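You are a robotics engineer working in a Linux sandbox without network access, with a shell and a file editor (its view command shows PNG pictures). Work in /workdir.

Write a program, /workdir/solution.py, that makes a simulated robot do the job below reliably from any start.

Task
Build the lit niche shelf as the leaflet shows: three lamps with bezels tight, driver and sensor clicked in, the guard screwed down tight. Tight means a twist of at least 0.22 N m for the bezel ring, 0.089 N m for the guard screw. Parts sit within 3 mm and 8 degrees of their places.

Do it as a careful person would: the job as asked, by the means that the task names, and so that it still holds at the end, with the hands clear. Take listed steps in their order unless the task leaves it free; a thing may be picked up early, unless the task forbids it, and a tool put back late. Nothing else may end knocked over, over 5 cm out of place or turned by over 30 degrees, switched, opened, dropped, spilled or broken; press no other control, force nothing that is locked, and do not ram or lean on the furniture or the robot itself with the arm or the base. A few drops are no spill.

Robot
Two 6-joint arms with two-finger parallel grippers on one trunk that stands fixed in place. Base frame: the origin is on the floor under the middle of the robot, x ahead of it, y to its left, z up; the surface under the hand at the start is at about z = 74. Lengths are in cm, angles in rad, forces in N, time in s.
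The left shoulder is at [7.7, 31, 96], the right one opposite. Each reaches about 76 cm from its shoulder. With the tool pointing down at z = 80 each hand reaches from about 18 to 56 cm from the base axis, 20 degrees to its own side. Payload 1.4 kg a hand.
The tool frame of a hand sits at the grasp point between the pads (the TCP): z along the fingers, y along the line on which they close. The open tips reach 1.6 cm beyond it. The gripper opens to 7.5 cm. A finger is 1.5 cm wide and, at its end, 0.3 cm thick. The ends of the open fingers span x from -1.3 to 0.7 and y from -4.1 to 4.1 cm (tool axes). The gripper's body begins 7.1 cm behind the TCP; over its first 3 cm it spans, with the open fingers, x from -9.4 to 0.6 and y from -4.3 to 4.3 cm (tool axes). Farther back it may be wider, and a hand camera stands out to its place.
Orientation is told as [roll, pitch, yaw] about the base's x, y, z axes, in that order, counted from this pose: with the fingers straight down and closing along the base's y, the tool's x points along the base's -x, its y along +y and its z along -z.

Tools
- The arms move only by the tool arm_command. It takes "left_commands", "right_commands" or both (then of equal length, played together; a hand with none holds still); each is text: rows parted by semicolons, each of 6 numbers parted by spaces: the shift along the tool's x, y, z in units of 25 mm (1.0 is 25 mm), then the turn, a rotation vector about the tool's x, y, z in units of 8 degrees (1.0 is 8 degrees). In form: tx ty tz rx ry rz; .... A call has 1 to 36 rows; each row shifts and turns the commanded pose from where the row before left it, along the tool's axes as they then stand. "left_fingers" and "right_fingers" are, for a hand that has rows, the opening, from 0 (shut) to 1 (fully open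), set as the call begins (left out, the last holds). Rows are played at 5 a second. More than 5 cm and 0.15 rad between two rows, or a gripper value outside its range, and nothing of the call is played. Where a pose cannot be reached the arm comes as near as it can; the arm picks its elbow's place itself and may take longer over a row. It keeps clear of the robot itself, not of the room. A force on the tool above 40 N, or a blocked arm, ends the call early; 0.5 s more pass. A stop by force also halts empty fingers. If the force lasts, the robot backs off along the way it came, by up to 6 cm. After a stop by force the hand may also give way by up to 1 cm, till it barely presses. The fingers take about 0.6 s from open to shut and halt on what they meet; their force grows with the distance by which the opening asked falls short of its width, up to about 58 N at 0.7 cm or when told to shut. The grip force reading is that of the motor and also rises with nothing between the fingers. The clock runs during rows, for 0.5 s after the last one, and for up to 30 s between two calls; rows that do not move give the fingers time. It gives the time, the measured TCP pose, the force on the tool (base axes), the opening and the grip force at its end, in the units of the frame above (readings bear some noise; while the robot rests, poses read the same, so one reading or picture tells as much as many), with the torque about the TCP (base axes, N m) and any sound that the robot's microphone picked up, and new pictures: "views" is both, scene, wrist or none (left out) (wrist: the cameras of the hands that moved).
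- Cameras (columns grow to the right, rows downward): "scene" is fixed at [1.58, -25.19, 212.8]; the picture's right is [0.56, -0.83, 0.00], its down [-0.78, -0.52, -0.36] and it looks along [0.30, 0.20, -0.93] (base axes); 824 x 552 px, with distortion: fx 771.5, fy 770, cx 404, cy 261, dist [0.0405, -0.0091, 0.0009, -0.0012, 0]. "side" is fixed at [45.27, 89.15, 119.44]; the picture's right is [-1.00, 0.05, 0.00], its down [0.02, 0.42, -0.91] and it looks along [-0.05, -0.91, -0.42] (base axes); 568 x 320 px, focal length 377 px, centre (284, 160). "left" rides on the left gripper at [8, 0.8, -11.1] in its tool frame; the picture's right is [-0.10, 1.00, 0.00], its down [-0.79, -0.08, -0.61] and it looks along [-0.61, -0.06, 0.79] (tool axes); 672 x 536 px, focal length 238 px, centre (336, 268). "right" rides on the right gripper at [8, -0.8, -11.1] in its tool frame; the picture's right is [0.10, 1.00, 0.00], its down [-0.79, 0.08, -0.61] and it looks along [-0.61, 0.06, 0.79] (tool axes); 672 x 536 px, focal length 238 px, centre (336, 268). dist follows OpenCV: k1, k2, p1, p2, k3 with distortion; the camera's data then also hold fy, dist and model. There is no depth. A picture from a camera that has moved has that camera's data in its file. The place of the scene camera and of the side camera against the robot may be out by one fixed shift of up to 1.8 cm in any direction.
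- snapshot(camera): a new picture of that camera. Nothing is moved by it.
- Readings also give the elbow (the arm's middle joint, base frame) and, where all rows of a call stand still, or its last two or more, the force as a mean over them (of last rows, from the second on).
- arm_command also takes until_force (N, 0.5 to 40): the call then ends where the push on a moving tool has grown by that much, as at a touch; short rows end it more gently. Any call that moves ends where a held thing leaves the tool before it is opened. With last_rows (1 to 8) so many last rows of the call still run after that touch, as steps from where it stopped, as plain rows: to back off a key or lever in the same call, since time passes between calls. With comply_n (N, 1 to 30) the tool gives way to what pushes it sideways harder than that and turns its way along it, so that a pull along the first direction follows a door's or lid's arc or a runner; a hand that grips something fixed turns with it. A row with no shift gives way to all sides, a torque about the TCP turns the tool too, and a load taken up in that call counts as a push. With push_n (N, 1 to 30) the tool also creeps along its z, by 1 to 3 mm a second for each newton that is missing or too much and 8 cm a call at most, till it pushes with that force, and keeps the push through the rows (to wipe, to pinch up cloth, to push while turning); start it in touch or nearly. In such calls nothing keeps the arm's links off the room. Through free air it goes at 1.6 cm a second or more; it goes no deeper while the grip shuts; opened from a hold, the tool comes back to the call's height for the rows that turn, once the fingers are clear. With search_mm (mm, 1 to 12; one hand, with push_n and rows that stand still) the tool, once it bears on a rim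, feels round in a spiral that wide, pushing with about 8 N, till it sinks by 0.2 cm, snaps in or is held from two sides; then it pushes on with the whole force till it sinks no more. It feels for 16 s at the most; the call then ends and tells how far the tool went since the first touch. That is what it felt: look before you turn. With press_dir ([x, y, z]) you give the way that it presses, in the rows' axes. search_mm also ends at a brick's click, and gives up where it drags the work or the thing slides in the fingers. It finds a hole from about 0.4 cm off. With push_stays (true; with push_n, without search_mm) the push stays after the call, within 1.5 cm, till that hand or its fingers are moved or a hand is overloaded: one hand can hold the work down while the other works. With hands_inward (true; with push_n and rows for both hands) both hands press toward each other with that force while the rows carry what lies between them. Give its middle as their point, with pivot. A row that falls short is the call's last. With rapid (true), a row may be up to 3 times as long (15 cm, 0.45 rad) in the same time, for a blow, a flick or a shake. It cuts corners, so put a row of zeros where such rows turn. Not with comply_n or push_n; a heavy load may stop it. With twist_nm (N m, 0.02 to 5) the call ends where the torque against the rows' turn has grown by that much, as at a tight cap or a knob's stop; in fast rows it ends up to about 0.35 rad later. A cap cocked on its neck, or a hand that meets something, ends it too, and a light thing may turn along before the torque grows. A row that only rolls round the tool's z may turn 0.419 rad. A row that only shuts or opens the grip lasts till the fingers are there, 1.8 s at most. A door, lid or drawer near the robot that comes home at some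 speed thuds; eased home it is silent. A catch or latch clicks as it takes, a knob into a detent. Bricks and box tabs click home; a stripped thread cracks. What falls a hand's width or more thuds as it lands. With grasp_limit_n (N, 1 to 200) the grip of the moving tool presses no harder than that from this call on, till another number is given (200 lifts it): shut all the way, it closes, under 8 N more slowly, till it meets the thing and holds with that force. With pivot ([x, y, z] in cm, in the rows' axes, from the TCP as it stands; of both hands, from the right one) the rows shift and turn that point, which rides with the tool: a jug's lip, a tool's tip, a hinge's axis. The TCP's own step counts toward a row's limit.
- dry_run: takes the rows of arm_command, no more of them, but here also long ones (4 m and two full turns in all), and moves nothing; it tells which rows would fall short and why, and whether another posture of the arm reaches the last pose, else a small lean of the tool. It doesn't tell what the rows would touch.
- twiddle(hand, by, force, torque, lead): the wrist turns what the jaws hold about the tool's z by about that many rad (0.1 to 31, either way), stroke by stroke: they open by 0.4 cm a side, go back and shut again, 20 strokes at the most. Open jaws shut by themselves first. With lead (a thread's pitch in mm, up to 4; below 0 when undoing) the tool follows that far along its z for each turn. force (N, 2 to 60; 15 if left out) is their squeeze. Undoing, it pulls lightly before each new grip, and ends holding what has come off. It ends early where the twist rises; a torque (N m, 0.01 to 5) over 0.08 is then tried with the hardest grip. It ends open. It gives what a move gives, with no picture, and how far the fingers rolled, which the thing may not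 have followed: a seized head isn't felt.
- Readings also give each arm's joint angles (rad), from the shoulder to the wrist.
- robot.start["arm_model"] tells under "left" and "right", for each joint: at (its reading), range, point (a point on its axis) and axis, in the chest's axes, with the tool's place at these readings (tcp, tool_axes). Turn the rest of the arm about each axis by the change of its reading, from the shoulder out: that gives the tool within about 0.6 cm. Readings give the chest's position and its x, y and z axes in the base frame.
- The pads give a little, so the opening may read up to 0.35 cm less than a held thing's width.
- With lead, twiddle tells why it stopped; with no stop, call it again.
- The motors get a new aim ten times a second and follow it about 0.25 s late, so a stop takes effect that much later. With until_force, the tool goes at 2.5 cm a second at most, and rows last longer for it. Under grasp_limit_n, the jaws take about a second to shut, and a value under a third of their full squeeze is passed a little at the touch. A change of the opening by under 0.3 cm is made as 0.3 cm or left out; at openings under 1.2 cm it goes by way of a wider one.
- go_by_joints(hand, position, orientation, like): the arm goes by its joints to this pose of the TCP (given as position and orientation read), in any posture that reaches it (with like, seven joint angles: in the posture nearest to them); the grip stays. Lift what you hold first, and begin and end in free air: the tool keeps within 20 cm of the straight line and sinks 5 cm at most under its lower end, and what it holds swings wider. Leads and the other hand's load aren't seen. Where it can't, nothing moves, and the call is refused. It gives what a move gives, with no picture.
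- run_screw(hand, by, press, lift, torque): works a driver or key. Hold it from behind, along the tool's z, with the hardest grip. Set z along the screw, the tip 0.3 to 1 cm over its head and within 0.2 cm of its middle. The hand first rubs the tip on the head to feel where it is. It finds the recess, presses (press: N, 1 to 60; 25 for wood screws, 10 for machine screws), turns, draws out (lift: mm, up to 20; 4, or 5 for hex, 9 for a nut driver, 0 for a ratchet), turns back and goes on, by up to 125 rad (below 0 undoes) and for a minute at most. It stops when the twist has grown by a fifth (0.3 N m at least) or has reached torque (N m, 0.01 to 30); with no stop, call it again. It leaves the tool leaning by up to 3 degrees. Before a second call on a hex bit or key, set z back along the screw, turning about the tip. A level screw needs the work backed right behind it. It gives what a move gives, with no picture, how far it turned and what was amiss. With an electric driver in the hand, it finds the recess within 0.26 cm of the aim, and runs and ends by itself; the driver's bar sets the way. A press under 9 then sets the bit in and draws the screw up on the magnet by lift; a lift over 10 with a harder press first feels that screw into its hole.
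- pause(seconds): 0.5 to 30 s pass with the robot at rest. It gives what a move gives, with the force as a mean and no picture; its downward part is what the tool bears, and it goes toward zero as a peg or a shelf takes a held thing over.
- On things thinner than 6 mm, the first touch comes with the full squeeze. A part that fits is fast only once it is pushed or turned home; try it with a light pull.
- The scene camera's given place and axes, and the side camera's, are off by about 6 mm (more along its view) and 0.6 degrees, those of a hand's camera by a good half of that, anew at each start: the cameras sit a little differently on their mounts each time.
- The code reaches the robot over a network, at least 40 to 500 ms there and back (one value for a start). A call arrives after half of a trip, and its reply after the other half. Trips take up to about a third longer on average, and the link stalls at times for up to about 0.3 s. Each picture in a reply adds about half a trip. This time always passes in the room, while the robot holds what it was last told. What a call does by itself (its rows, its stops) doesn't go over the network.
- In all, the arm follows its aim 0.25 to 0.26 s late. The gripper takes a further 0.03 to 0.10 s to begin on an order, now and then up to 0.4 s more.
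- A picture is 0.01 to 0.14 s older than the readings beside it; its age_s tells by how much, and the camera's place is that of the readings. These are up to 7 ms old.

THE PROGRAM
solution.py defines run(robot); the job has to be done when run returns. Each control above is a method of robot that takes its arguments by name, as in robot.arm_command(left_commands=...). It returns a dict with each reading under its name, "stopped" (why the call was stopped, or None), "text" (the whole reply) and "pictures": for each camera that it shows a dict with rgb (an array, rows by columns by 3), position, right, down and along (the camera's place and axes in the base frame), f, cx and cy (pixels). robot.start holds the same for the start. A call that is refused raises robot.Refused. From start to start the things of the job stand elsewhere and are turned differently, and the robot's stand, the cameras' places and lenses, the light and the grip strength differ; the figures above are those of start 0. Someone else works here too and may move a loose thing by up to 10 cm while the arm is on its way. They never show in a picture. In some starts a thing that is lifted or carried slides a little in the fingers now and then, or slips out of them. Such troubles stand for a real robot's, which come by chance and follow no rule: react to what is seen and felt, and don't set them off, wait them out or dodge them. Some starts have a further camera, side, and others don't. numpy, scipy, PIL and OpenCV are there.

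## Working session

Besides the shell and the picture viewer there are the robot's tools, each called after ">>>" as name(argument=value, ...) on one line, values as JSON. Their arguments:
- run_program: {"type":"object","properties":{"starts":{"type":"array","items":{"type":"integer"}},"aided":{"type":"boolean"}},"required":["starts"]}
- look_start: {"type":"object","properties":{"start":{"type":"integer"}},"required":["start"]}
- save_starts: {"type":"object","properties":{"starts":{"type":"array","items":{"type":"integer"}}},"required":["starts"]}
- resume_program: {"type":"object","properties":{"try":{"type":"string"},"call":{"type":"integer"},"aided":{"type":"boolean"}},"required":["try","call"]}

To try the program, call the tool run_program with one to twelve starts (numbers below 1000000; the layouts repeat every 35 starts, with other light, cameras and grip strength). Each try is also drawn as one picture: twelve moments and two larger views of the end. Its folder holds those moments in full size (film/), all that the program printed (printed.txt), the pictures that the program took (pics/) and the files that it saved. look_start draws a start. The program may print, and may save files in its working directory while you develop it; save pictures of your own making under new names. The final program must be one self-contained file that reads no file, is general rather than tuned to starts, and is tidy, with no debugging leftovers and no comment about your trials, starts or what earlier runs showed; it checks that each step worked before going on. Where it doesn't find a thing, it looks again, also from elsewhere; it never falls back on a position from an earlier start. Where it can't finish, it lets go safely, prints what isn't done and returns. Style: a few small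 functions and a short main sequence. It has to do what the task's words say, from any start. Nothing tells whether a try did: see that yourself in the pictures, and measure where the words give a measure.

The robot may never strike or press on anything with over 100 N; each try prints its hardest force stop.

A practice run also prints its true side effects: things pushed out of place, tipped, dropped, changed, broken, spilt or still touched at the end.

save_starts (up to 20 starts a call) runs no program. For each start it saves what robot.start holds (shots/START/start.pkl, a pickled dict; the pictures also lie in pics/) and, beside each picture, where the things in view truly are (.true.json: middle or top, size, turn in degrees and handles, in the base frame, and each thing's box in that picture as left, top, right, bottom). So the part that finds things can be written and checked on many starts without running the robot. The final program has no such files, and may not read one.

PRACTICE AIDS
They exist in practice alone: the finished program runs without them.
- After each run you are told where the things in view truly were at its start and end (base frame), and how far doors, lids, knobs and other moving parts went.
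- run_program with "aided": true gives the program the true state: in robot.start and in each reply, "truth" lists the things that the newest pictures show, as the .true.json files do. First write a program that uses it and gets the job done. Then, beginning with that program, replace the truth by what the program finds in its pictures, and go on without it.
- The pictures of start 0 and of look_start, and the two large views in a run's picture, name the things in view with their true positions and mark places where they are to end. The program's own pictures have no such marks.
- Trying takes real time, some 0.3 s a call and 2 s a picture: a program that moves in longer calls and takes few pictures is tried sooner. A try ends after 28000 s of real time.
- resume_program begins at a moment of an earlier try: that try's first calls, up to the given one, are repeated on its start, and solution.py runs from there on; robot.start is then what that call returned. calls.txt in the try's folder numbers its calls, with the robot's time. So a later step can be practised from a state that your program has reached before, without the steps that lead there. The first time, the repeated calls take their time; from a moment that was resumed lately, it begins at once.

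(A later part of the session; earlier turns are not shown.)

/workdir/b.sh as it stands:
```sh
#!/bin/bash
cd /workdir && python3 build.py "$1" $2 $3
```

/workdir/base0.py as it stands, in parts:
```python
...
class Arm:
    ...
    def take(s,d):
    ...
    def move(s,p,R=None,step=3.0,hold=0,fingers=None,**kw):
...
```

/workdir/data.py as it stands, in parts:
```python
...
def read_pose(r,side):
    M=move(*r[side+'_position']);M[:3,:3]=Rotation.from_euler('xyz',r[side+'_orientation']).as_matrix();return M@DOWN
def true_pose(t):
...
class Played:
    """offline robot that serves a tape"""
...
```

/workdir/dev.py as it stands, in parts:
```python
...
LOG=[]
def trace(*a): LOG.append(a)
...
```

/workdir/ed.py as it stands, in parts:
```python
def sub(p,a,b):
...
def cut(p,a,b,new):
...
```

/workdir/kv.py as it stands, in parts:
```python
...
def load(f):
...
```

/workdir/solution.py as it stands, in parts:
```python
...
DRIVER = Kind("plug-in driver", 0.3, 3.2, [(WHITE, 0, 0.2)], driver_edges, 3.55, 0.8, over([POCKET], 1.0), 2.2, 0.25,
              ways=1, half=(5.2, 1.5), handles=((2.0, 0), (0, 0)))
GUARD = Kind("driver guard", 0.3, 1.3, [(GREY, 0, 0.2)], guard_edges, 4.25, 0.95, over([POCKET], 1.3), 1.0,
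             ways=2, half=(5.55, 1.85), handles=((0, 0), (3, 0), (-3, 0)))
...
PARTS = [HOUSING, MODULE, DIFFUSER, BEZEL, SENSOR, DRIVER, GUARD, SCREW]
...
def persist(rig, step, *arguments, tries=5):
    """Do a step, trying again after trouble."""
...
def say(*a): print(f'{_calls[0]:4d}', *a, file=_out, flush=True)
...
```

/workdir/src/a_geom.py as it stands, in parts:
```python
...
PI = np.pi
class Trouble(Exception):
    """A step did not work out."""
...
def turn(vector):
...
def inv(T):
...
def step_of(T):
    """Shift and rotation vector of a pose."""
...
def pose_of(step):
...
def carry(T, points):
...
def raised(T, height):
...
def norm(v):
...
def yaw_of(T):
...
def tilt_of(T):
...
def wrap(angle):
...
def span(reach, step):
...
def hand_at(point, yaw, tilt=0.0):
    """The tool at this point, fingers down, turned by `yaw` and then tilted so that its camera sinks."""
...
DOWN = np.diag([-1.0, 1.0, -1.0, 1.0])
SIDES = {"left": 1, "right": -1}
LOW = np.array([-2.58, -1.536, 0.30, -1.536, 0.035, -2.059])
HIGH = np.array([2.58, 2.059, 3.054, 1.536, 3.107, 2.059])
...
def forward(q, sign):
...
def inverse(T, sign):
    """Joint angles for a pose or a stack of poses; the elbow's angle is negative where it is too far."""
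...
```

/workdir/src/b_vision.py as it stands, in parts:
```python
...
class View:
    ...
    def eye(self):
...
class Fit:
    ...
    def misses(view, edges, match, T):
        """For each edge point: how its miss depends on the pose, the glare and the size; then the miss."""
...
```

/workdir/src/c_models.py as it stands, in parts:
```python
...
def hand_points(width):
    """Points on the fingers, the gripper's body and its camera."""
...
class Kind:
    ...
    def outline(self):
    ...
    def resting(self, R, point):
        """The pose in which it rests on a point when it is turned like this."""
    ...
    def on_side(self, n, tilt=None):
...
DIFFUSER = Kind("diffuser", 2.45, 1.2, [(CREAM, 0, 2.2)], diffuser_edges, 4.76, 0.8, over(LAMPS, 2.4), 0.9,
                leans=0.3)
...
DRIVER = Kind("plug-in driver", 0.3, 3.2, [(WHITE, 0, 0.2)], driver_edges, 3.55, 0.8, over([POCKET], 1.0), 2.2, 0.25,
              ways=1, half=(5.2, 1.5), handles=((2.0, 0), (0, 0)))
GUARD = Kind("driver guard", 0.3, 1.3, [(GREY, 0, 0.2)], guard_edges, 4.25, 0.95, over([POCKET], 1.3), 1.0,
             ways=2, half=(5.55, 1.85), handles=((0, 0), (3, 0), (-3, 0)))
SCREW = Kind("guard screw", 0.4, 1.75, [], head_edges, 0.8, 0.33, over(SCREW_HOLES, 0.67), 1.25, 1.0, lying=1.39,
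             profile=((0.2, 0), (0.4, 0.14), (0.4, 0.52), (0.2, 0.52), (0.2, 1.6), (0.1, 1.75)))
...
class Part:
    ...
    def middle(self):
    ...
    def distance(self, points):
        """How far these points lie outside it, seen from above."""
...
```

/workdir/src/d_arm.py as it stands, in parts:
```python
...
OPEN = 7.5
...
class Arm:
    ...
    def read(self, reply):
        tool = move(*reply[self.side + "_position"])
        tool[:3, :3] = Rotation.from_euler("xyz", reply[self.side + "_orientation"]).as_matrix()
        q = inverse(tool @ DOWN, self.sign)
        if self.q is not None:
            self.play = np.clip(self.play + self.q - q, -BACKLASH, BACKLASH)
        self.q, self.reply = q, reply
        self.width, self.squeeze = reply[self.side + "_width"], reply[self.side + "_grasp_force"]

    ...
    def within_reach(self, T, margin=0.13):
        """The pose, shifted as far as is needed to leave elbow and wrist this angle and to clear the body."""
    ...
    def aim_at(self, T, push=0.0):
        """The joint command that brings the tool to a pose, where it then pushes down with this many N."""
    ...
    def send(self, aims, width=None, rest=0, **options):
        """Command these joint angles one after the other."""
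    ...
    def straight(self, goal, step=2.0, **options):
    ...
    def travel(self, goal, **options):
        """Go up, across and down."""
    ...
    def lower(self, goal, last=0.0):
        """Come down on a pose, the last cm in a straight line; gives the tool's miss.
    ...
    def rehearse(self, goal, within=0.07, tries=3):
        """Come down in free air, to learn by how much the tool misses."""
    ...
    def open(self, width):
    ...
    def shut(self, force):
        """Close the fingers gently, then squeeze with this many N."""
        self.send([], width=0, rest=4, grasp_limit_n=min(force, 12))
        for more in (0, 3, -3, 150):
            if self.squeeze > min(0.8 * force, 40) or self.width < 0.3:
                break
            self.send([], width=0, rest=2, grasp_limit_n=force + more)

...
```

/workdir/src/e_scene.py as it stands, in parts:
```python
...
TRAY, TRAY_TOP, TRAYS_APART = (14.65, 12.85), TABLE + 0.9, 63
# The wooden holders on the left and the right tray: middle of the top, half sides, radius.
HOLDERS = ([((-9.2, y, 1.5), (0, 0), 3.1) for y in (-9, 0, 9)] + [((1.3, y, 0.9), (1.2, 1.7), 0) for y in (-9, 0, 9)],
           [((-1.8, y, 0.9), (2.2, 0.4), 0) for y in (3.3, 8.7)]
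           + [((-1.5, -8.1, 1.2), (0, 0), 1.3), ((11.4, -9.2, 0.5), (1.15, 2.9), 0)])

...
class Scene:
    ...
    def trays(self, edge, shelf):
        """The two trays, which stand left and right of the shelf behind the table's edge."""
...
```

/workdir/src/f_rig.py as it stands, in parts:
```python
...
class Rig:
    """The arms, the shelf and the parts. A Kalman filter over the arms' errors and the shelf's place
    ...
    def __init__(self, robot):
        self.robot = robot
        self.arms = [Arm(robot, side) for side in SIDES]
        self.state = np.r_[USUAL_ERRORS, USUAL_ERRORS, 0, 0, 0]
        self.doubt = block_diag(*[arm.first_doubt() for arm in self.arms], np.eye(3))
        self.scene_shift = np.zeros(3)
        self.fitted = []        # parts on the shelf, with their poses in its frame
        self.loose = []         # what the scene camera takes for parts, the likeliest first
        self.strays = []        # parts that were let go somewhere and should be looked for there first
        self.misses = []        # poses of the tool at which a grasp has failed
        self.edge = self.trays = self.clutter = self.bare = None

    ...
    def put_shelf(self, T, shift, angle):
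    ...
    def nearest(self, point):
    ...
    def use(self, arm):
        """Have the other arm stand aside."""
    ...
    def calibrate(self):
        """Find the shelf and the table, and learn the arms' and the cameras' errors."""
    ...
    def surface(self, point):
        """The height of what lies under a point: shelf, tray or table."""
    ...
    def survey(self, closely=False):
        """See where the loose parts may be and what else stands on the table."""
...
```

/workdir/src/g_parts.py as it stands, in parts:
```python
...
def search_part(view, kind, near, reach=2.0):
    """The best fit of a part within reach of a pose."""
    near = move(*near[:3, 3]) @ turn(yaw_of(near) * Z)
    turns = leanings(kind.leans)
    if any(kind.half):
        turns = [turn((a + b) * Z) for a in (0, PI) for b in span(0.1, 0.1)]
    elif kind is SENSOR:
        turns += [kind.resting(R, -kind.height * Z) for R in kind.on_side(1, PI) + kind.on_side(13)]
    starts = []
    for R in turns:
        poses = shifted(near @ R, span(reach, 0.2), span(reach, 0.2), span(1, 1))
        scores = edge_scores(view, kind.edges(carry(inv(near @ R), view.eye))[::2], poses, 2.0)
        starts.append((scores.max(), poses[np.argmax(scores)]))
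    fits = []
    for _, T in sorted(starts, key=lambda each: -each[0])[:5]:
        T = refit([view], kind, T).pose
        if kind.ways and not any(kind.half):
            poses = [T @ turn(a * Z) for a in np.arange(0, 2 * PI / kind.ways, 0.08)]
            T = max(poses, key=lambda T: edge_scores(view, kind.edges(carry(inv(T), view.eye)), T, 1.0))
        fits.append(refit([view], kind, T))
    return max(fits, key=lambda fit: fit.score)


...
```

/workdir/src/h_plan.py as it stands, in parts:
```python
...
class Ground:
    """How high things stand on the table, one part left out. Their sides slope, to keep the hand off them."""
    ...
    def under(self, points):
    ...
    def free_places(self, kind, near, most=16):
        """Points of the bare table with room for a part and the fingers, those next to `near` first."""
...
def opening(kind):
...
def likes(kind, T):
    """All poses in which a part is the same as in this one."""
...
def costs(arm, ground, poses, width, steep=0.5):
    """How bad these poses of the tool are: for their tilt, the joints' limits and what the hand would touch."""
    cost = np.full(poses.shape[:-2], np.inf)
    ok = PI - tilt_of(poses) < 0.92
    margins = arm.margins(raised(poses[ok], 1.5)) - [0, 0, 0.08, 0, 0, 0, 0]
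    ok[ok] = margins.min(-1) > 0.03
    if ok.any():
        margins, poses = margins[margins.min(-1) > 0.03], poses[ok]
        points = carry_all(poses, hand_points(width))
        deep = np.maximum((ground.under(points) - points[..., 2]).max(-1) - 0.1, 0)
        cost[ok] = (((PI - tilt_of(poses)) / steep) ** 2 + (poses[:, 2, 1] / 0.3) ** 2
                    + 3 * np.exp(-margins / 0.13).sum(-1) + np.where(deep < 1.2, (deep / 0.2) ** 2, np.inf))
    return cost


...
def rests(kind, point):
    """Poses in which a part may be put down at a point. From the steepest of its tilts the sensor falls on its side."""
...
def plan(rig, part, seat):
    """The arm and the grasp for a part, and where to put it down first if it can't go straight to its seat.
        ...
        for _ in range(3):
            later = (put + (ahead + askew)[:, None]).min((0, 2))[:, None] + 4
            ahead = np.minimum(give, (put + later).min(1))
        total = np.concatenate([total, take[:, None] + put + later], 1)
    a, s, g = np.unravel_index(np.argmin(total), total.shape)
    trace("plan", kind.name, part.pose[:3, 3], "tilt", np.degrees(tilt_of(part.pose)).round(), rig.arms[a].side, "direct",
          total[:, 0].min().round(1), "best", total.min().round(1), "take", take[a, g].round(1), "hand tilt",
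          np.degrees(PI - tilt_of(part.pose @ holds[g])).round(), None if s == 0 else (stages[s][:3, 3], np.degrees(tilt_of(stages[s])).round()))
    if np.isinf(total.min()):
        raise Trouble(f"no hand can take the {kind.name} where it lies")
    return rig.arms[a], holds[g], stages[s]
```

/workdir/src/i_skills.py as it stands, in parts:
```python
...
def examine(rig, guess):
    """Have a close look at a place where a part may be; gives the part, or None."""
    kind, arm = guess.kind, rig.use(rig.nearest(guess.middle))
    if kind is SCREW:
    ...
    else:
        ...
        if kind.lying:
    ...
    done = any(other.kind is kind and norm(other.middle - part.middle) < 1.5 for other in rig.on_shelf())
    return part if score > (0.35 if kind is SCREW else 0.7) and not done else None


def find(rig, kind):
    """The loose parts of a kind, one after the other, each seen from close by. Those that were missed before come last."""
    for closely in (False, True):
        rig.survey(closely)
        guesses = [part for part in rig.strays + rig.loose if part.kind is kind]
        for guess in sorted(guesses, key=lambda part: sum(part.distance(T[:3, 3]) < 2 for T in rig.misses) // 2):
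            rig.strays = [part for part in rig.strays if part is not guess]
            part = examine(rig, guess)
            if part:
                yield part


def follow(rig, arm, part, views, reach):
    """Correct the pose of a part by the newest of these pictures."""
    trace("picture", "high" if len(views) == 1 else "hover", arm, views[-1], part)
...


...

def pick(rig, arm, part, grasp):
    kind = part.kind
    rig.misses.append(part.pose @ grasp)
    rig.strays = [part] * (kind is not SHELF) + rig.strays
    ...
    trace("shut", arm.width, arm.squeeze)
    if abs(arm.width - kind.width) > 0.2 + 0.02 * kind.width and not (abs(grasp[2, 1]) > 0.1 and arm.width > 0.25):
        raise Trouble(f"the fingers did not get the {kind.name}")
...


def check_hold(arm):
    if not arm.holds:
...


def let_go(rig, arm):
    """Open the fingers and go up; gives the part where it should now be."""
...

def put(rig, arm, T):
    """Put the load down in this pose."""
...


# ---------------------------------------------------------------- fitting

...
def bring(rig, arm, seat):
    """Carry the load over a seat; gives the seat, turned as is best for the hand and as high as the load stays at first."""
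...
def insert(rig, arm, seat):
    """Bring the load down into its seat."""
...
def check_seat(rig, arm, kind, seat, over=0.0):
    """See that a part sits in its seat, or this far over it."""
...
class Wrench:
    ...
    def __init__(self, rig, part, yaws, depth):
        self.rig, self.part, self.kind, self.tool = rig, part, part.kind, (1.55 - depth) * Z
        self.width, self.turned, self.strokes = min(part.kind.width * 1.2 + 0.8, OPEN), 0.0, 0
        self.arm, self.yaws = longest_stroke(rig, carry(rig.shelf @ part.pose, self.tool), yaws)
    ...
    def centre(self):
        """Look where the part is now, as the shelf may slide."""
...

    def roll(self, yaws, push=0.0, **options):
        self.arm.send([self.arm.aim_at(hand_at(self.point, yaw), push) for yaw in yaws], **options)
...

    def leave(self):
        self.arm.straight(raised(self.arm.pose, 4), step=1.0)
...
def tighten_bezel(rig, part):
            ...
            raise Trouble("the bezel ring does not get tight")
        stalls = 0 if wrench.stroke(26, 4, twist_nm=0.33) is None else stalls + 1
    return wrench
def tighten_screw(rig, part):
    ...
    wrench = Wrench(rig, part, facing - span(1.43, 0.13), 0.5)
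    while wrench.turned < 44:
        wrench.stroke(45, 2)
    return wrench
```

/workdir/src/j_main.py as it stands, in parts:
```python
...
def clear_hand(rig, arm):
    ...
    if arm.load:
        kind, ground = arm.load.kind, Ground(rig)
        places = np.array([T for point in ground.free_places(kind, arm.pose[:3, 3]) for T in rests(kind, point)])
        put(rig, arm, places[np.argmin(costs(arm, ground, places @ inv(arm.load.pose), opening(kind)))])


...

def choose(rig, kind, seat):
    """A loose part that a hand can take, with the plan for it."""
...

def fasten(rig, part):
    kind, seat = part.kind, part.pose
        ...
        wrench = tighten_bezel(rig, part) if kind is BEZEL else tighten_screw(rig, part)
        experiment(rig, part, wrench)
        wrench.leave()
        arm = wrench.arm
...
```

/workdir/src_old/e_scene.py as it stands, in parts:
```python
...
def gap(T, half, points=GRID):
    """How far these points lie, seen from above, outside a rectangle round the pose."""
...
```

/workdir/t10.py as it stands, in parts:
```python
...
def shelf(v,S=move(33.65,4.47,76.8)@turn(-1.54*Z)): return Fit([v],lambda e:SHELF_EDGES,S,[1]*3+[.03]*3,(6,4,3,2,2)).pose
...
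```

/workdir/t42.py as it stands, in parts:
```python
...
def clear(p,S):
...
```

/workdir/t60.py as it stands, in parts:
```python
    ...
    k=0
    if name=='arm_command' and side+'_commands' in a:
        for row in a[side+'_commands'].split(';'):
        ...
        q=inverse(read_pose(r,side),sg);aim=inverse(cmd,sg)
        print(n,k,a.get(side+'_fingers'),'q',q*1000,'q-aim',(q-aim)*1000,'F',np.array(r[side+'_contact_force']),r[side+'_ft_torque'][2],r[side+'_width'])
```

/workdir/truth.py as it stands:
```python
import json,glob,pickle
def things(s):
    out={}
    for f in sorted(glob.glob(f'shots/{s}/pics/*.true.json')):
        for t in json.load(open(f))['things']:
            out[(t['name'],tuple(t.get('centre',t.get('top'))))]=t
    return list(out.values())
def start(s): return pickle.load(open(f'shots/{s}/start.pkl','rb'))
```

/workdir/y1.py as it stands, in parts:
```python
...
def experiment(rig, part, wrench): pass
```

View /workdir/v/a.png

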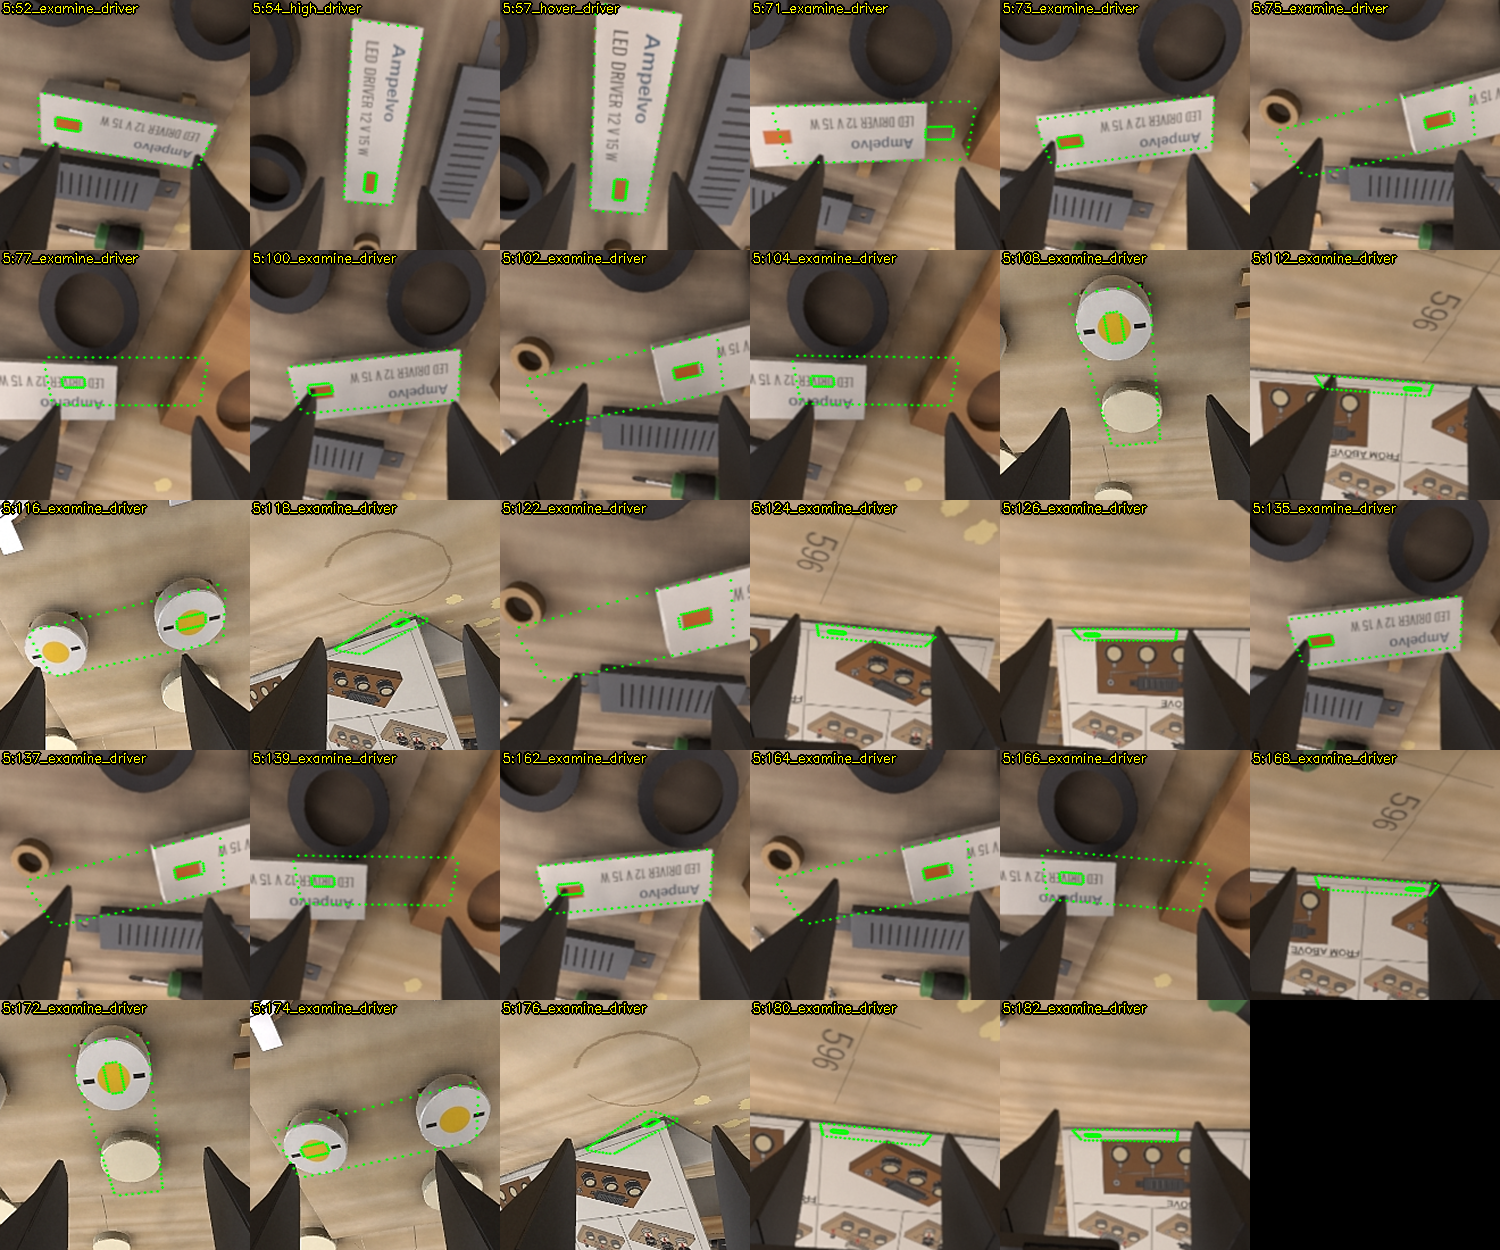

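```bash
cd /workdir && cat dev.py && cat > t61.py <<'E'
from dev import *
# farthest fingertip point for tilts and rolls
pts=hand_points(0)
for roll in (0,60,90,105,115):
  for tilt in (45,50,55,60,65,70,75):
    best=None
    for yaw in np.radians([0,-10,10,-20,20,-30,30]):
      R=hand_at([0,0,0],yaw,np.radians(tilt))@turn(np.radians(roll)*Z)
      P=carry(R,pts);tips=carry(R,[0,0,1.55])
      low=(P[:,2].min()-tips[2]); body=(P[-18:,2].min()-tips[2])
      for r in np.arange(85,60,-.2):
        T=move(6+r,30,74.35)@move(*-tips)@R
        q=inverse(T,1)
        if (np.minimum(q-LOW,HIGH-q)-[0,0,.08,0,0,0]).min()>.03:
            if best is None or r>best[0]: best=(round(r,1),round(np.degrees(yaw)),round(low,2),round(body,2),q.round(2))
            break
    print(roll,tilt,best)
E
python3 t61.py
```

```text
# offline helpers: exec the sources
import glob,pickle,sys,json
for _f in sorted(glob.glob('/workdir/src/[a-x]_*.py')): exec(compile(open(_f).read(),_f,'exec'))
from mont import mont
from truth import things,start
np.set_printoptions(precision=3,suppress=True,linewidth=190)
def overlay(view,E,T,agrees=None,s=3,pad=12,size=None):
    u=view.project(carry(T,E[:,:3]));H,W=view.rgb.shape[:2]
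    x0,y0=np.clip(u.min(0)-pad,0,[W-20,H-20]).astype(int);x1,y1=np.clip(u.max(0)+pad,[x0+20,y0+20],[W,H]).astype(int)
    if size: s=size/max(x1-x0,y1-y0)
    im=cv2.resize(view.rgb[y0:y1,x0:x1,::-1],None,fx=s,fy=s,interpolation=cv2.INTER_CUBIC)
    for i,v in enumerate(u):
        c=(0,255,0) if agrees is None or agrees[i] else (0,0,255)
        if abs(v).max()<3000: cv2.circle(im,tuple(np.round(((v-[x0,y0]+.5)*s-.5)*16).astype(int)),14,c,-1,cv2.LINE_AA,4)
    return im
def label(im,t):
    im=np.ascontiguousarray(im);cv2.putText(im,t,(2,12),0,.42,(0,0,0),3);cv2.putText(im,t,(2,12),0,.42,(0,255,255),1);return im

LOG=[]
def trace(*a): LOG.append(a)
class Fake:
    def __init__(self,s): self.start=start(s)
0 45 (np.float64(68.4), 0, np.float64(-0.37), np.float64(1.87), array([-0.  ,  1.49,  0.42,  0.45,  1.57, -0.  ]))
0 50 (np.float64(70.0), 0, np.float64(-0.41), np.float64(0.5), array([-0.  ,  1.49,  0.48,  0.3 ,  1.57, -0.  ]))
0 55 (np.float64(71.6), 0, np.float64(-1.02), np.float64(-1.02), array([-0.  ,  1.52,  0.47,  0.19,  1.57, -0.  ]))
0 60 (np.float64(73.0), 0, np.float64(-2.53), np.float64(-2.53), array([-0.  ,  1.56,  0.47,  0.07,  1.57, -0.  ]))
0 65 (np.float64(74.2), 0, np.float64(-4.02), np.float64(-4.02), array([-0.  ,  1.6 ,  0.45, -0.05,  1.57, -0.  ]))
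0 70 (np.float64(75.2), 0, np.float64(-5.48), np.float64(-5.48), array([-0.  ,  1.66,  0.42, -0.15,  1.57, -0.  ]))
0 75 (np.float64(75.8), 0, np.float64(-6.9), np.float64(-6.9), array([-0.  ,  1.69,  0.44, -0.29,  1.57, -0.  ]))
60 45 (np.float64(70.2), -10, np.float64(-0.37), np.float64(3.27), array([ 0.03,  1.5 ,  0.47,  0.39,  1.47, -1.15]))
60 50 (np.float64(71.8), -10, np.float64(-0.4), np.float64(2.48), array([ 0.03,  1.53,  0.46,  0.28,  1.46, -1.14]))
60 55 (np.float64(73.2), -10, np.float64(-0.43), np.float64(1.45), array([ 0.02,  1.57,  0.45,  0.17,  1.45, -1.13]))
60 60 (np.float64(74.4), -10, np.float64(-0.45), np.float64(0.28), array([ 0.02,  1.62,  0.42,  0.06,  1.44, -1.12]))
60 65 (np.float64(75.2), -10, np.float64(-0.88), np.float64(-0.88), array([ 0.02,  1.64,  0.46, -0.09,  1.43, -1.11]))
60 70 (np.float64(75.8), -10, np.float64(-2.2), np.float64(-2.2), array([ 0.02,  1.67,  0.47, -0.22,  1.42, -1.1 ]))
60 75 (np.float64(76.2), -10, np.float64(-3.52), np.float64(-3.52), array([ 0.01,  1.72,  0.46, -0.34,  1.42, -1.09]))
90 45 (np.float64(71.8), -10, np.float64(-0.21), np.float64(3.08), array([ 0.04,  1.54,  0.45,  0.37,  1.47, -1.67]))
90 50 (np.float64(73.2), -10, np.float64(-0.23), np.float64(2.27), array([ 0.03,  1.57,  0.44,  0.26,  1.46, -1.66]))
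90 55 (np.float64(74.4), -10, np.float64(-0.25), np.float64(1.44), array([ 0.03,  1.62,  0.42,  0.15,  1.45, -1.65]))
90 60 (np.float64(75.2), -10, np.float64(-0.26), np.float64(0.6), array([ 0.03,  1.64,  0.45,  0.01,  1.44, -1.64]))
90 65 (np.float64(75.8), -10, np.float64(-0.27), np.float64(-0.24), array([ 0.03,  1.67,  0.47, -0.13,  1.44, -1.63]))
90 70 (np.float64(76.2), -10, np.float64(-1.08), np.float64(-1.08), array([ 0.02,  1.72,  0.46, -0.25,  1.43, -1.62]))
90 75 (np.float64(76.2), -10, np.float64(-1.91), np.float64(-1.91), array([ 0.02,  1.75,  0.48, -0.39,  1.42, -1.61]))
105 45 (np.float64(72.6), -10, np.float64(-0.27), np.float64(1.46), array([ 0.03,  1.57,  0.42,  0.37,  1.47, -1.93]))
105 50 (np.float64(73.8), -10, np.float64(-0.29), np.float64(0.51), array([ 0.03,  1.59,  0.44,  0.24,  1.46, -1.93]))
105 55 (np.float64(74.8), -10, np.float64(-0.43), np.float64(-0.43), array([ 0.03,  1.62,  0.45,  0.11,  1.45, -1.92]))
105 60 (np.float64(75.6), -10, np.float64(-1.38), np.float64(-1.38), array([ 0.02,  1.67,  0.44, -0.01,  1.44, -1.91]))
105 65 (np.float64(76.0), -10, np.float64(-2.31), np.float64(-2.31), array([ 0.02,  1.69,  0.48, -0.15,  1.43, -1.9 ]))
105 70 (np.float64(76.2), -10, np.float64(-3.23), np.float64(-3.23), array([ 0.02,  1.73,  0.48, -0.29,  1.43, -1.89]))
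105 75 (np.float64(76.2), -10, np.float64(-4.12), np.float64(-4.12), array([ 0.02,  1.79,  0.45, -0.4 ,  1.42, -1.87]))
115 45 (np.float64(72.4), 0, np.float64(-0.32), np.float64(0.55), array([ 0.07,  1.57,  0.44,  0.35,  1.62, -1.96]))
115 50 (np.float64(73.6), 0, np.float64(-0.47), np.float64(-0.47), array([ 0.07,  1.6 ,  0.43,  0.23,  1.62, -1.96]))
115 55 (np.float64(74.6), 0, np.float64(-1.49), np.float64(-1.49), array([ 0.07,  1.65,  0.42,  0.12,  1.63, -1.97]))
115 60 (np.float64(75.2), 0, np.float64(-2.49), np.float64(-2.49), array([ 0.07,  1.67,  0.45, -0.03,  1.63, -1.97]))
115 65 (np.float64(75.6), 0, np.float64(-3.48), np.float64(-3.48), array([ 0.07,  1.71,  0.46, -0.16,  1.63, -1.98]))
115 70 (np.float64(75.8), 0, np.float64(-4.44), np.float64(-4.44), array([ 0.07,  1.77,  0.43, -0.28,  1.64, -1.98]))
115 75 (np.float64(75.6), 0, np.float64(-5.36), np.float64(-5.36), array([ 0.07,  1.81,  0.43, -0.41,  1.64, -1.99]))
```

```bash
cd /workdir && cp -r src src_040
cat > e1.py <<'E'
from ed import *
sub('src/d_arm.py','grasp_limit_n=force + more)','grasp_limit_n=min(force + more, 200))')
sub('src/c_models.py',"ways=1, half=(5.2, 1.5), handles=((2.0, 0), (0, 0)))","ways=1, half=(5.2, 1.5), handles=((2.0, 0), (0, 0)), leans=0.4)")
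sub('src/c_models.py',"handles=((0, 0), (3, 0), (-3, 0)))","handles=((0, 0), (3, 0), (-3, 0)), leans=0.3)")
sub('src/g_parts.py',"turns = [turn((a + b) * Z) for a in (0, PI) for b in span(0.1, 0.1)]","turns = [turn((a + b) * Z) @ turn(c * Y) for a in (0, PI) for b in span(0.1, 0.1) for c in span(0.25, 0.25)]")
sub('src/h_plan.py',"ok = PI - tilt_of(poses) < 0.92","ok = PI - tilt_of(poses) < max(0.92, 2 * steep - 0.1)")
sub('src/h_plan.py',"""    if np.isinf(total.min()):
""","""    if np.isinf(total.min()) or take[a, g] > 16:
""")
sub('src/e_scene.py',"""HOLDERS = ([((-9.2""","""SENSOR_CUP = (-1.5, -8.1, 1.2)
HOLDERS = ([((-9.2""")
sub('src/e_scene.py',"[((-1.5, -8.1, 1.2), (0, 0), 1.3),","[(SENSOR_CUP, (0, 0), 1.3),")
sub('src/i_skills.py',"""    return part if score > (0.35 if kind is SCREW else 0.7) and not done else None
""","""    if kind is SCREW and norm((carry(rig.trays[1], SENSOR_CUP) - part.middle)[:2]) < 1.3:
        return None  # the empty cup looks like a screw's head
    return part if score > (0.35 if kind is SCREW else 0.7) and not done else None
""")
cut('src/i_skills.py','def find(rig, kind):','def follow(','''def find(rig, kind):
    """A loose part of a kind, seen from close by. Those that were missed before come last."""
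    for closely in (False, True):
        rig.survey(closely)
        guesses = [part for part in rig.strays + rig.loose if part.kind is kind]
        for guess in sorted(guesses, key=lambda part: sum(part.distance(T[:3, 3]) < 2 for T in rig.misses) // 2):
            rig.strays = [part for part in rig.strays if part is not guess]
            part = examine(rig, guess)
            if part:
                return part
    raise Trouble(f"no loose {kind.name} is in sight")


''')
cut('src/i_skills.py','    if abs(arm.width - kind.width) > 0.2 + 0.02','def check_hold','''    firm = abs(arm.width - kind.width) < 0.2 + 0.02 * kind.width
    if not firm and not (kind is SCREW and arm.width > 0.25):
        raise Trouble(f"the fingers did not get the {kind.name}")
    arm.load, arm.weight = Part(kind, held), kind.weight
    rig.strays = [other for other in rig.strays if other is not part]
    rig.misses.pop()
    on_head = kind is SCREW and not grazing and part.pose[2, 3] < rig.surface(part.middle) + 1.15
    return firm and not on_head


''')
sub('src/i_skills.py','''def pick(rig, arm, part, grasp):
''','''def pick(rig, arm, part, grasp):
    """Take a part; gives whether it sits in the fingers as planned."""
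''')
cut('src/i_skills.py','def put(rig, arm, T):','# ---------------------------------------------------------------- fitting','''def put(rig, arm, T=None):
    """Put the load down in this pose, or else at a free place nearby."""
    kind = arm.load.kind
    if T is None:
        ground = Ground(rig)
        places = np.array([T for point in ground.free_places(kind, arm.pose[:3, 3]) for T in rests(kind, point)])
        T = places[np.argmin(costs(arm, ground, places @ inv(arm.load.pose), opening(kind)))]
    arm.straight(arm.within_reach(raised(arm.pose, 2)), step=1.0)
    arm.travel(raised(T @ inv(arm.load.pose), 3))
    check_hold(arm)
    arm.lower(raised(T @ inv(arm.load.pose), -0.4), 1.0)
    let_go(rig, arm)


def shove(rig, ground, ways):
    """Slide the shut fingertips along the best of these ways, each a cost, a first point and a shift; gives the shift."""
    turns = np.array([hand_at(0 * Z, yaw, tilt) @ turn(roll * Z) @ move(z=-1.75) for yaw in np.arange(24) * PI / 12
                      for tilt in (0, 0.3, 0.6, 0.8, 0.95, 1.05) for roll in (0, -PI / 2, PI / 2)])
    options = [(cost + sum(costs(arm, ground, move(*point) @ turns, 0, 0.6) for point in (first, first + shift + Z)),
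                arm, first, shift) for arm in rig.arms for cost, first, shift in ways]
    total, arm, first, shift = min(options, key=lambda option: option[0].min())
    trace("shove", arm.side, first, shift, total.min().round(1), np.degrees(PI - tilt_of(turns[np.argmin(total)])).round())
    if np.isinf(total.min()):
        raise Trouble("no hand reaches far enough")
    start = move(*first) @ turns[np.argmin(total)]
    rig.use(arm).travel(raised(start, 3), width=0, grasp_limit_n=12)
    arm.rehearse(raised(start, 2), within=0.2, tries=1)
    trace("shove down", 10 * arm.lower(raised(start, -0.8), 2.5)[:3])
    arm.straight(move(*shift) @ raised(start, -0.8), step=0.5, rest=1)
    trace("shove end", 10 * (arm.pose - move(*shift) @ start)[:3, 3])
    arm.straight(arm.within_reach(raised(arm.pose, 3)))
    return shift


def drag(rig, part):
    """Draw a part that no hand can take toward a better place, with the fingertips on its top."""
    ground, ways = Ground(rig, part), []
    top = np.r_[part.middle[:2], carry(part.pose, part.kind.outline())[:, 2].max()]
    for angle in np.arange(18) * PI / 9:
        way = np.array([np.cos(angle), np.sin(angle), 0])
        path = top + np.outer(np.arange(1, 8 + part.kind.radius), way)
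        remote = abs(norm(abs(top[:2] + 6 * way[:2]) - [6, 30]) - 38) + 3 * max(0, 3 - carry(inv(rig.edge), path[-1])[0])
        uphill = 2 * (ground.under(path) > rig.surface(top) + 0.3).sum()
        ways += [(2 * (remote + uphill) - behind, top - behind * way, 6 * way)
                 for behind in ((0.7,) if part.kind.lying else (-1.2, 0, 1.2))]
    rig.misses.append(part.pose)
    rig.strays.insert(0, Part(part.kind, move(*0.8 * shove(rig, ground, ways)) @ part.pose))


def open_corner(rig, part):
    """If a screw lies in the corner between the table and a tray, push that tray aside; gives whether it did."""
    for n, tray in enumerate(rig.trays):
        at = carry(inv(tray), part.middle)
        if part.kind is SCREW and at[2] < 0.1 and gap(tray, TRAY, part.middle) < 1.5:
            axis = np.argmax(abs(at[:2]) - TRAY)
            out, along = np.sign(at[axis]) * np.eye(3)[axis], np.eye(3)[1 - axis]
            ways = [(abs(x) / 5, carry(tray, (TRAY[axis] + 1.6) * out + x * along - 0.2 * Z), -4.5 * tray[:3, :3] @ out)
                    for x in span(10, 1) if 3 < abs(x - at[1 - axis]) < 7]
            rig.trays[n] = move(*0.5 * shove(rig, Ground(rig, part), ways)) @ tray
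            rig.strays.insert(0, part)
            return True


''')
cut('src/i_skills.py','    def roll(self, yaws','    def leave(','''    def aims(self, yaws, push=0.0):
        return np.array([self.arm.aim_at(hand_at(self.point, yaw), push) for yaw in yaws])

    def come_back(self, done):
        """Roll back with open fingers. The wrist's lean, which would stick where the grip left it, runs in from one side."""
        for _ in range(3):
            aims = self.aims(np.r_[self.yaws[done:0:-1], self.yaws[0] - [0.06, 0.02, 0, 0]])
            aims[:, 4] -= np.linspace(0.035, 0, len(aims))
            with suppress(Stopped):
                self.arm.send(aims)
            miss, done = self.arm.pose[:2, 3] - self.point[:2], 3
            self.arm.bias[:2] -= 0.5 * np.clip(miss, -0.4, 0.4)
            trace("    back", miss * 10)
            if norm(miss) < 0.25:
                break

    def stroke(self, grip, push, **stop):
        """Grip, turn, let go and come back; gives whether the twist stopped the turn."""
        arm, stalled = self.arm, False
        arm.shut(grip)
        trace("stroke", round(self.turned, 1), arm.width, arm.squeeze, (arm.pose[:3, 3] - self.point) * 10, arm.reply[arm.side + "_ft_torque"][2])
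        if abs(arm.width - self.kind.width) > 0.25:
            raise Trouble(f"the fingers did not get the {self.kind.name}")
        try:
            arm.send(self.aims(self.yaws, push), **stop)
        except Stopped:
            stalled = "torque" in (arm.reply["stopped"] or "")
        done = int(np.argmin(abs(wrap(self.yaws - yaw_of(arm.pose @ DOWN)))))
        trace("     end", round(self.yaws[0] - self.yaws[done], 1), arm.width, arm.squeeze, (arm.pose[:3, 3] - self.point) * 10, arm.reply[arm.side + "_ft_torque"][2], "lag", round(1000 * (arm.aim - arm.q)[5] * arm.sign), stalled)
        self.turned, self.strokes = self.turned + self.yaws[0] - self.yaws[done], self.strokes + 1
        with suppress(Stopped):
            arm.send(self.aims(self.yaws[[done, done]]), width=self.width)
        if self.strokes % 3 == 0 or stalled:
            self.centre()
        self.come_back(done)
        return stalled

''')
sub('src/i_skills.py','min(part.kind.width * 1.2 + 0.8, OPEN)','min(part.kind.width * 1.2 + 0.65, OPEN)')
sub('src/i_skills.py','stalls = 0 if wrench.stroke(26, 4, twist_nm=0.33) is None else stalls + 1','stalls = stalls + 1 if wrench.stroke(26, 4, twist_nm=0.33) else 0')
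sub('src/i_skills.py','''    while wrench.turned < 44:
        wrench.stroke(45, 2)
''','''    while wrench.turned < 48:
        wrench.stroke(45 if wrench.turned < 40 else 200, 2)
''')
sub('src/j_main.py','''        kind, ground = arm.load.kind, Ground(rig)
        places = np.array([T for point in ground.free_places(kind, arm.pose[:3, 3]) for T in rests(kind, point)])
        put(rig, arm, places[np.argmin(costs(arm, ground, places @ inv(arm.load.pose), opening(kind)))])
''','''        put(rig, arm)
''')
cut('src/j_main.py','def choose(rig','def fasten(','''def already_in(rig, part, seat):
    """The seat, turned as the part is, if the part that was just examined sits in it; else None."""
    seat = min(likes(part.kind, seat), key=lambda T: norm(step_of(inv(rig.shelf @ T) @ part.pose)[3:]))
    if norm((rig.shelf @ raised(seat, part.kind.short) - part.pose)[:3, 3]) < 0.7:
        with suppress(Trouble):
            check_seat(rig, rig.nearest(part.middle), part.kind, seat, part.kind.short)
            return seat


def fetch(rig, part, seat):
    """Gives the arm that holds the part ready for its seat, or None if the part could only be brought to a better place."""
    if open_corner(rig, part):
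        return None
    try:
        arm, grasp, stage = plan(rig, part, rig.shelf @ seat)
    except Trouble:
        return drag(rig, part)
    return arm if pick(rig, arm, part, grasp) and stage is None else put(rig, arm, stage)


def install(rig, arm, seat):
    """Put the load into a seat; gives the seat, turned as the part is."""
    kind, seat = arm.load.kind, bring(rig, arm, seat)
    (insert_screw if kind is SCREW else insert)(rig, arm, seat)
    let_go(rig, arm)
    check_seat(rig, arm, kind, raised(seat, -kind.short), kind.short)
    rig.strays.pop(0)
    return raised(seat, -kind.short)


def seat_part(rig, kind, seat):
    """Find a part and bring it to its seat, if need be by way of the table."""
    for _ in range(8):
        part = find(rig, kind)
        pose = already_in(rig, part, seat)
        if pose is None and (arm := fetch(rig, part, seat)):
            pose = install(rig, arm, seat)
        if pose is not None:
            return rig.fitted.append(Part(kind, pose))
    raise Trouble(f"the {kind.name} can't be taken the right way up")


''')
sub('src/j_main.py','''        experiment(rig, part, wrench)
''','')
E
python3 e1.py && python3 -c "
import sys;print(sys.version)
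from dev import *
L=pickle.load(open('layouts.pkl','rb'));print(type(L), list(L)[:3] if hasattr(L,'keys') else L[0])
print([ (t['name'],t['centre']) for t in things(22)][:30])" | cut -c1-1500; cat truth.py
```

```text
3.13.15 (main, Aug  5 2026, 12:25:43) [GCC 15.3.0]
<class 'dict'> [0, 1, 2]
[('niche shelf', [54.2, 0.5, 75.4]), ('lamp housing', [42.5, 40.0, 76.2]), ('light module', [52.2, 40.0, 76.2]), ('diffuser', [80.1, 27.8, 74.6]), ('lamp housing', [42.5, 31.0, 76.2]), ('light module', [53.3, 27.1, 76.1]), ('diffuser', [62.9, 32.3, 75.5]), ('lamp housing', [42.5, 22.0, 76.2]), ('light module', [54.0, 19.0, 76.1]), ('diffuser', [63.9, 22.6, 75.5]), ('driver guard', [56.1, -27.8, 75.5]), ('bezel ring', [41.9, -22.9, 76.0]), ('bezel ring', [41.0, -31.0, 76.0]), ('bezel ring', [42.4, -44.5, 75.9]), ('plug-in driver', [49.0, -25.8, 76.6]), ('touch sensor', [51.7, -47.9, 75.1])]
import json,glob,pickle
def things(s):
    out={}
    for f in sorted(glob.glob(f'shots/{s}/pics/*.true.json')):
        for t in json.load(open(f))['things']:
            out[(t['name'],tuple(t.get('centre',t.get('top'))))]=t
    return list(out.values())
def start(s): return pickle.load(open(f'shots/{s}/start.pkl','rb'))
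```

```bash
cd /workdir && cat > e2.py <<'E'
from ed import *
sub('src/f_rig.py',"""        self.edge = self.trays""","""        self.corners = []       # places beside which a tray has been pushed away
        self.edge = self.trays""")
sub('src/i_skills.py',"""    for n, tray in enumerate(rig.trays):
        at = carry(inv(tray), part.middle)
        if part.kind is SCREW and at[2] < 0.1 and gap(tray, TRAY, part.middle) < 1.5:
""","""    if part.kind is not SCREW or any(part.distance(point) < 3.5 for point in rig.corners):
        return False
    for n, tray in enumerate(rig.trays):
        at = carry(inv(tray), part.middle)
        if at[2] < 0.1 and gap(tray, TRAY, part.middle) < 1.5:
""")
sub('src/i_skills.py',"""            rig.strays.insert(0, part)
            return True
""","""            rig.corners.append(part.middle)
            rig.strays.insert(0, part)
            return True
    return False
""")
E
python3 e2.py; cat > mk.py <<'E'
# mk.py: prints the table that tells a layout from the true places at its start (dev mains only)
from truth import *
print('LAYOUTS =',{tuple(next(t for t in things(s) if t['name']=='niche shelf')['centre'][:2]):s for s in range(35)})
E
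python3 mk.py > y0.py; cat >> y0.py <<'E'
def layout(robot):
    c = next(t for t in robot.start['truth'] if t['name'] == 'niche shelf')['centre'][:2]
    return LAYOUTS[min(LAYOUTS, key=lambda k: norm(np.array(k) - c))]
def now(rig): return max(arm.reply['time_s'] for arm in rig.arms)
def stage(rig, name, step, *a, **k):
    t = now(rig); say('=====', name, 'at', round(t), time.strftime('%H:%M:%S'), 'cpu', round(time.process_time()))
    try: persist(rig, step, *a, **k); say('##', name, 'OK', round(now(rig) - t)); return True
    except Trouble as e: say('##', name, 'FAILED', e); return False
def job(robot, kinds, most=3, tries=3):
    rig = Rig(robot); RIG.append(rig); rig.calibrate(); dead = set()
    if not stage(rig, 'shelf', move_shelf, tries=2): return
    for kind in kinds:
        for n, seat in enumerate(kind.seats[:most]):
            place = tuple(seat[:2, 3])
            if place in dead: continue
            if stage(rig, f'{kind.name.split()[-1]}{n}', seat_part, kind, seat, tries=tries):
                if kind.short: stage(rig, f'fasten', fasten, rig.fitted[-1], tries=2)
            elif kind in (DRIVER, GUARD): return
            else: dead.add(place)
    rig.use(None); say('=====', 'end', 'at', round(now(rig)), time.strftime('%H:%M:%S'), 'cpu', round(time.process_time()))
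E
cat y0.py > y4.py; cat >> y4.py <<'E'
def run(robot):
    job(robot, PARTS[:5] if layout(robot) in (0, 7, 16, 17, 22, 24) else PARTS[5:])
E
./b.sh y4.py; python3 -m pyflakes solution.py 2>/dev/null | head; cat t59.py | head -30; head -c 600 y0.py
```

```text
from data import *
import time
r=Played('036_start1');rig=Rig(r)
try: rig.calibrate()
except AssertionError as e: print(e)
rig.scene=lambda:Scene(View(r.start['pictures']['scene']));rig.survey()
rig.loose=[];rig.clutter*=0;rig.bare=(carry(inv(rig.edge),level(TABLE))[...,0]>.5)&(GRID[...,0]<75)
rig.fitted=[Part(k,s) for k in PARTS[:-1] for s in k.seats]
print([T[:2,3] for T in rig.trays])
for x,y,yaw in ((32,0,PI/2),(33,9,PI/2),(38,-8,PI/2),(39.5,9,PI/2),(32,5,-PI/2),(35,-9,-PI/2)):
    rig.put_shelf(move(x,y,0)@turn(yaw*Z),1,1);g=Ground(rig)
    for seat in SCREW.seats:
        holds=grasps(SCREW);ends=likes(SCREW,raised(rig.shelf@seat,1))[:,None]@holds
        give=np.array([fitting_costs(rig,arm,g,ends,SCREW) for arm in rig.arms]);a,l,h=np.unravel_index(give.argmin(),give.shape)
        fac=wrap(yaw_of(rig.shelf)+PI*(seat[0,3]<POCKET[0]));arm,yaws=longest_stroke(rig,carry(rig.shelf@seat,Z),fac-span(1.43,.13))
        lying=SCREW.on_side(1)[0]@holds;okl=(PI-tilt_of(lying)<.8)
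        print((x,y,round(yaw,1)),carry(rig.shelf@seat,0*Z)[:2],give.min((1,2)).round(1),'from lying',give[:,:,okl].min((1,2)).round(1),'| stroke',arm.side,round(yaws[0]-yaws[-1],1), '| bezel',[round(float(np.ptp(longest_stroke(rig,carry(rig.shelf@s,.35*Z),np.arange(3.4,-3.4,-.13))[1])),1) for s in BEZEL.seats])
rig.put_shelf(move(33,5,0)@turn(PI/2*Z),1,1)
for k in range(6):
    t=time.time();plan(rig,Part(SCREW,SCREW.resting(SCREW.on_side(6)[k],np.array([60,-10,74]))),rig.shelf@SCREW.seats[k%2]);print(LOG[-1][5:],round(time.time()-t,1))
LAYOUTS = {(49.8, -0.9): 0, (36.1, 4.7): 1, (43.2, 0.5): 2, (43.4, 1.5): 3, (46.4, 7.1): 4, (58.1, -3.7): 5, (52.9, 12.1): 6, (44.6, 12.7): 7, (45.8, -0.8): 8, (49.2, 6.3): 9, (48.4, 3.6): 10, (56.2, 0.5): 11, (50.9, 11.3): 12, (41.2, 2.7): 13, (42.4, 3.4): 14, (52.6, -4.4): 15, (33.7, 4.5): 16, (53.5, 4.7): 17, (35.1, -5.3): 18, (52.5, 0.0): 19, (48.5, 9.6): 20, (49.9, 8.3): 21, (54.2, 0.5): 22, (41.8, -5.0): 23, (54.1, 13.1): 24, (48.2, 1.5): 25, (48.7, 5.5): 26, (53.3, 7.3): 27, (50.0, 6.0): 28, (46.4, 9.4): 29, (48.2, -7.0): 30, (52.3, 4.7): 31, (45.3, 3.9): 32, (47.8, -2.7): 33, (56.2, -4
```

```bash
cd /workdir && cat > mock.py <<'E'
from data import *
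class Mock:
    """ideal arms without contacts; pictures are stale"""
    Refused=KeyError
    def __init__(self,played,rig):
        self.start=played.start;self.r=dict(rig.arms[0].reply);self.t=0
        self.cmd={a.side:forward(a.aim,a.sign) for a in rig.arms};self.w={s:7.5 for s in SIDES};self.thing=0;self.rows=0
    def reply(self):
        r=dict(self.r,stopped=None,text='',pictures=self.start['pictures'],time_s=self.t)
        for s,T in self.cmd.items():
            r[s+'_position']=T[:3,3];r[s+'_orientation']=Rotation.from_matrix((T@DOWN)[:3,:3]).as_euler('xyz');r[s+'_width']=max(self.w[s],self.thing);r[s+'_grasp_force']=50
        return r
    def arm_command(self,**a):
        assert 1<=a.get('grasp_limit_n',1)<=200
        for s in SIDES:
            if s+'_commands' in a:
                rows=a[s+'_commands'].split(';');assert len(rows)<=36 and rows[0]
                for row in rows:
                    v=np.array(row.split(),float)*np.repeat([2.5,np.radians(8)],3);assert norm(v[:3])<5 and norm(v[3:])<.15
                    self.cmd[s]=self.cmd[s]@pose_of(v);self.t+=.2
                self.t+=.7
                if s+'_fingers' in a: self.w[s]=7.5*a[s+'_fingers']
        return self.reply()
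    def go_by_joints(self,hand,position,orientation):
        M=move(*position);M[:3,:3]=Rotation.from_euler('xyz',orientation).as_matrix();self.cmd[hand]=M@DOWN;self.t+=1;return self.reply()
    def snapshot(self,camera): return self.reply()
def mocked(run='040_start5'):
    r=Played(run);rig=Rig(r);rig.calibrate();m=Mock(r,rig);rig.robot=m
    for a in rig.arms: a.robot=m
    rig.survey();rig.sight_shelf=lambda *a:rig.shelf
    return rig,m
E
cat > t62.py <<'E'
from mock import *
import time
rig,m=mocked()
print([T[:2,3] for T in rig.trays]);rig.put_shelf(move(36,0,0)@turn(PI/2*Z),1,1)
def show(*names): 
    for l in LOG:
        if l[0] in names: print(*l)
    LOG.clear()
for kind,p in ((DIFFUSER,[80.1,27.8,74]),(DIFFUSER,[78,35,74]),(SCREW,[78,-25,74]),(SCREW,[76,-40,74]),(SCREW,[74,-30,74])):
    part=Part(kind,kind.resting(kind.on_side(5)[1] if kind.lying else move(),np.array(p,float)));t=time.time()
    try: plan(rig,part,rig.shelf@kind.seats[0])
    except Trouble as e:
        try: drag(rig,part)
        except Trouble as e: print(e)
    show('plan','shove');print(round(time.time()-t,1))
for p in ([0,-13.25],[15.05,3],[-5,13.25]):
    part=Part(SCREW,SCREW.resting(SCREW.on_side(4)[0],carry(rig.trays[1],[*p,-.9])));print(open_corner(rig,part));show('shove')
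m.thing=.8;t=m.t;w=tighten_screw(rig,Part(SCREW,SCREW.seats[0]));w.leave();print(w.strokes,m.t-t)
E
python3 t62.py
```

```text
[array([50.19, 31.03]), array([ 50.94, -30.72])]
plan diffuser [80.1 27.8 75.2] tilt 0.0 left direct inf best inf take inf hand tilt 36.0 None
shove left [80.1 27.8 75.2] [-4.596 -3.857  0.   ] 84.2 54.0
1.2
plan diffuser [78.  35.  75.2] tilt 0.0 left direct inf best inf take inf hand tilt 36.0 None
shove left [78.  35.  75.2] [-6.  0.  0.] 72.8 46.0
1.2
plan guard screw [ 78.266 -24.181  74.487] tilt 80.0 right direct inf best 59.7 take 27.1 hand tilt 46.0 (array([ 41.32 , -45.255,  74.487]), np.float64(80.0))
shove right [ 78.658 -24.761  74.855] [-5.638 -2.052  0.   ] 77.7 54.0
1.5
plan guard screw [ 76.266 -39.181  74.487] tilt 80.0 right direct inf best 50.5 take 21.6 hand tilt 44.0 (array([ 41.32 , -45.255,  74.487]), np.float64(80.0))
shove right [ 76.7   -40.     74.855] [-6.  0.  0.] 68.5 46.0
1.3
plan guard screw [ 74.266 -29.181  74.487] tilt 80.0 right direct inf best 32.1 take 20.9 hand tilt 48.0 (array([ 41.32 , -45.255,  74.487]), np.float64(80.0))
shove right [ 74.7   -30.     74.855] [-6.  0.  0.] 52.9 46.0
1.3
True
shove right [ 45.94  -45.17   74.699] [0.  4.5 0. ] 1.0 0.0
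True
shove right [ 67.19  -29.47   74.699] [-4.5  0.   0. ] 2.2 34.0
True
shove right [ 47.69  -14.02   74.699] [ 0.  -4.5  0. ] 0.5 0.0
17 267.1999999999872
```

```bash
cd /workdir && ./b.sh y4.py
```

```text
(no output)
```

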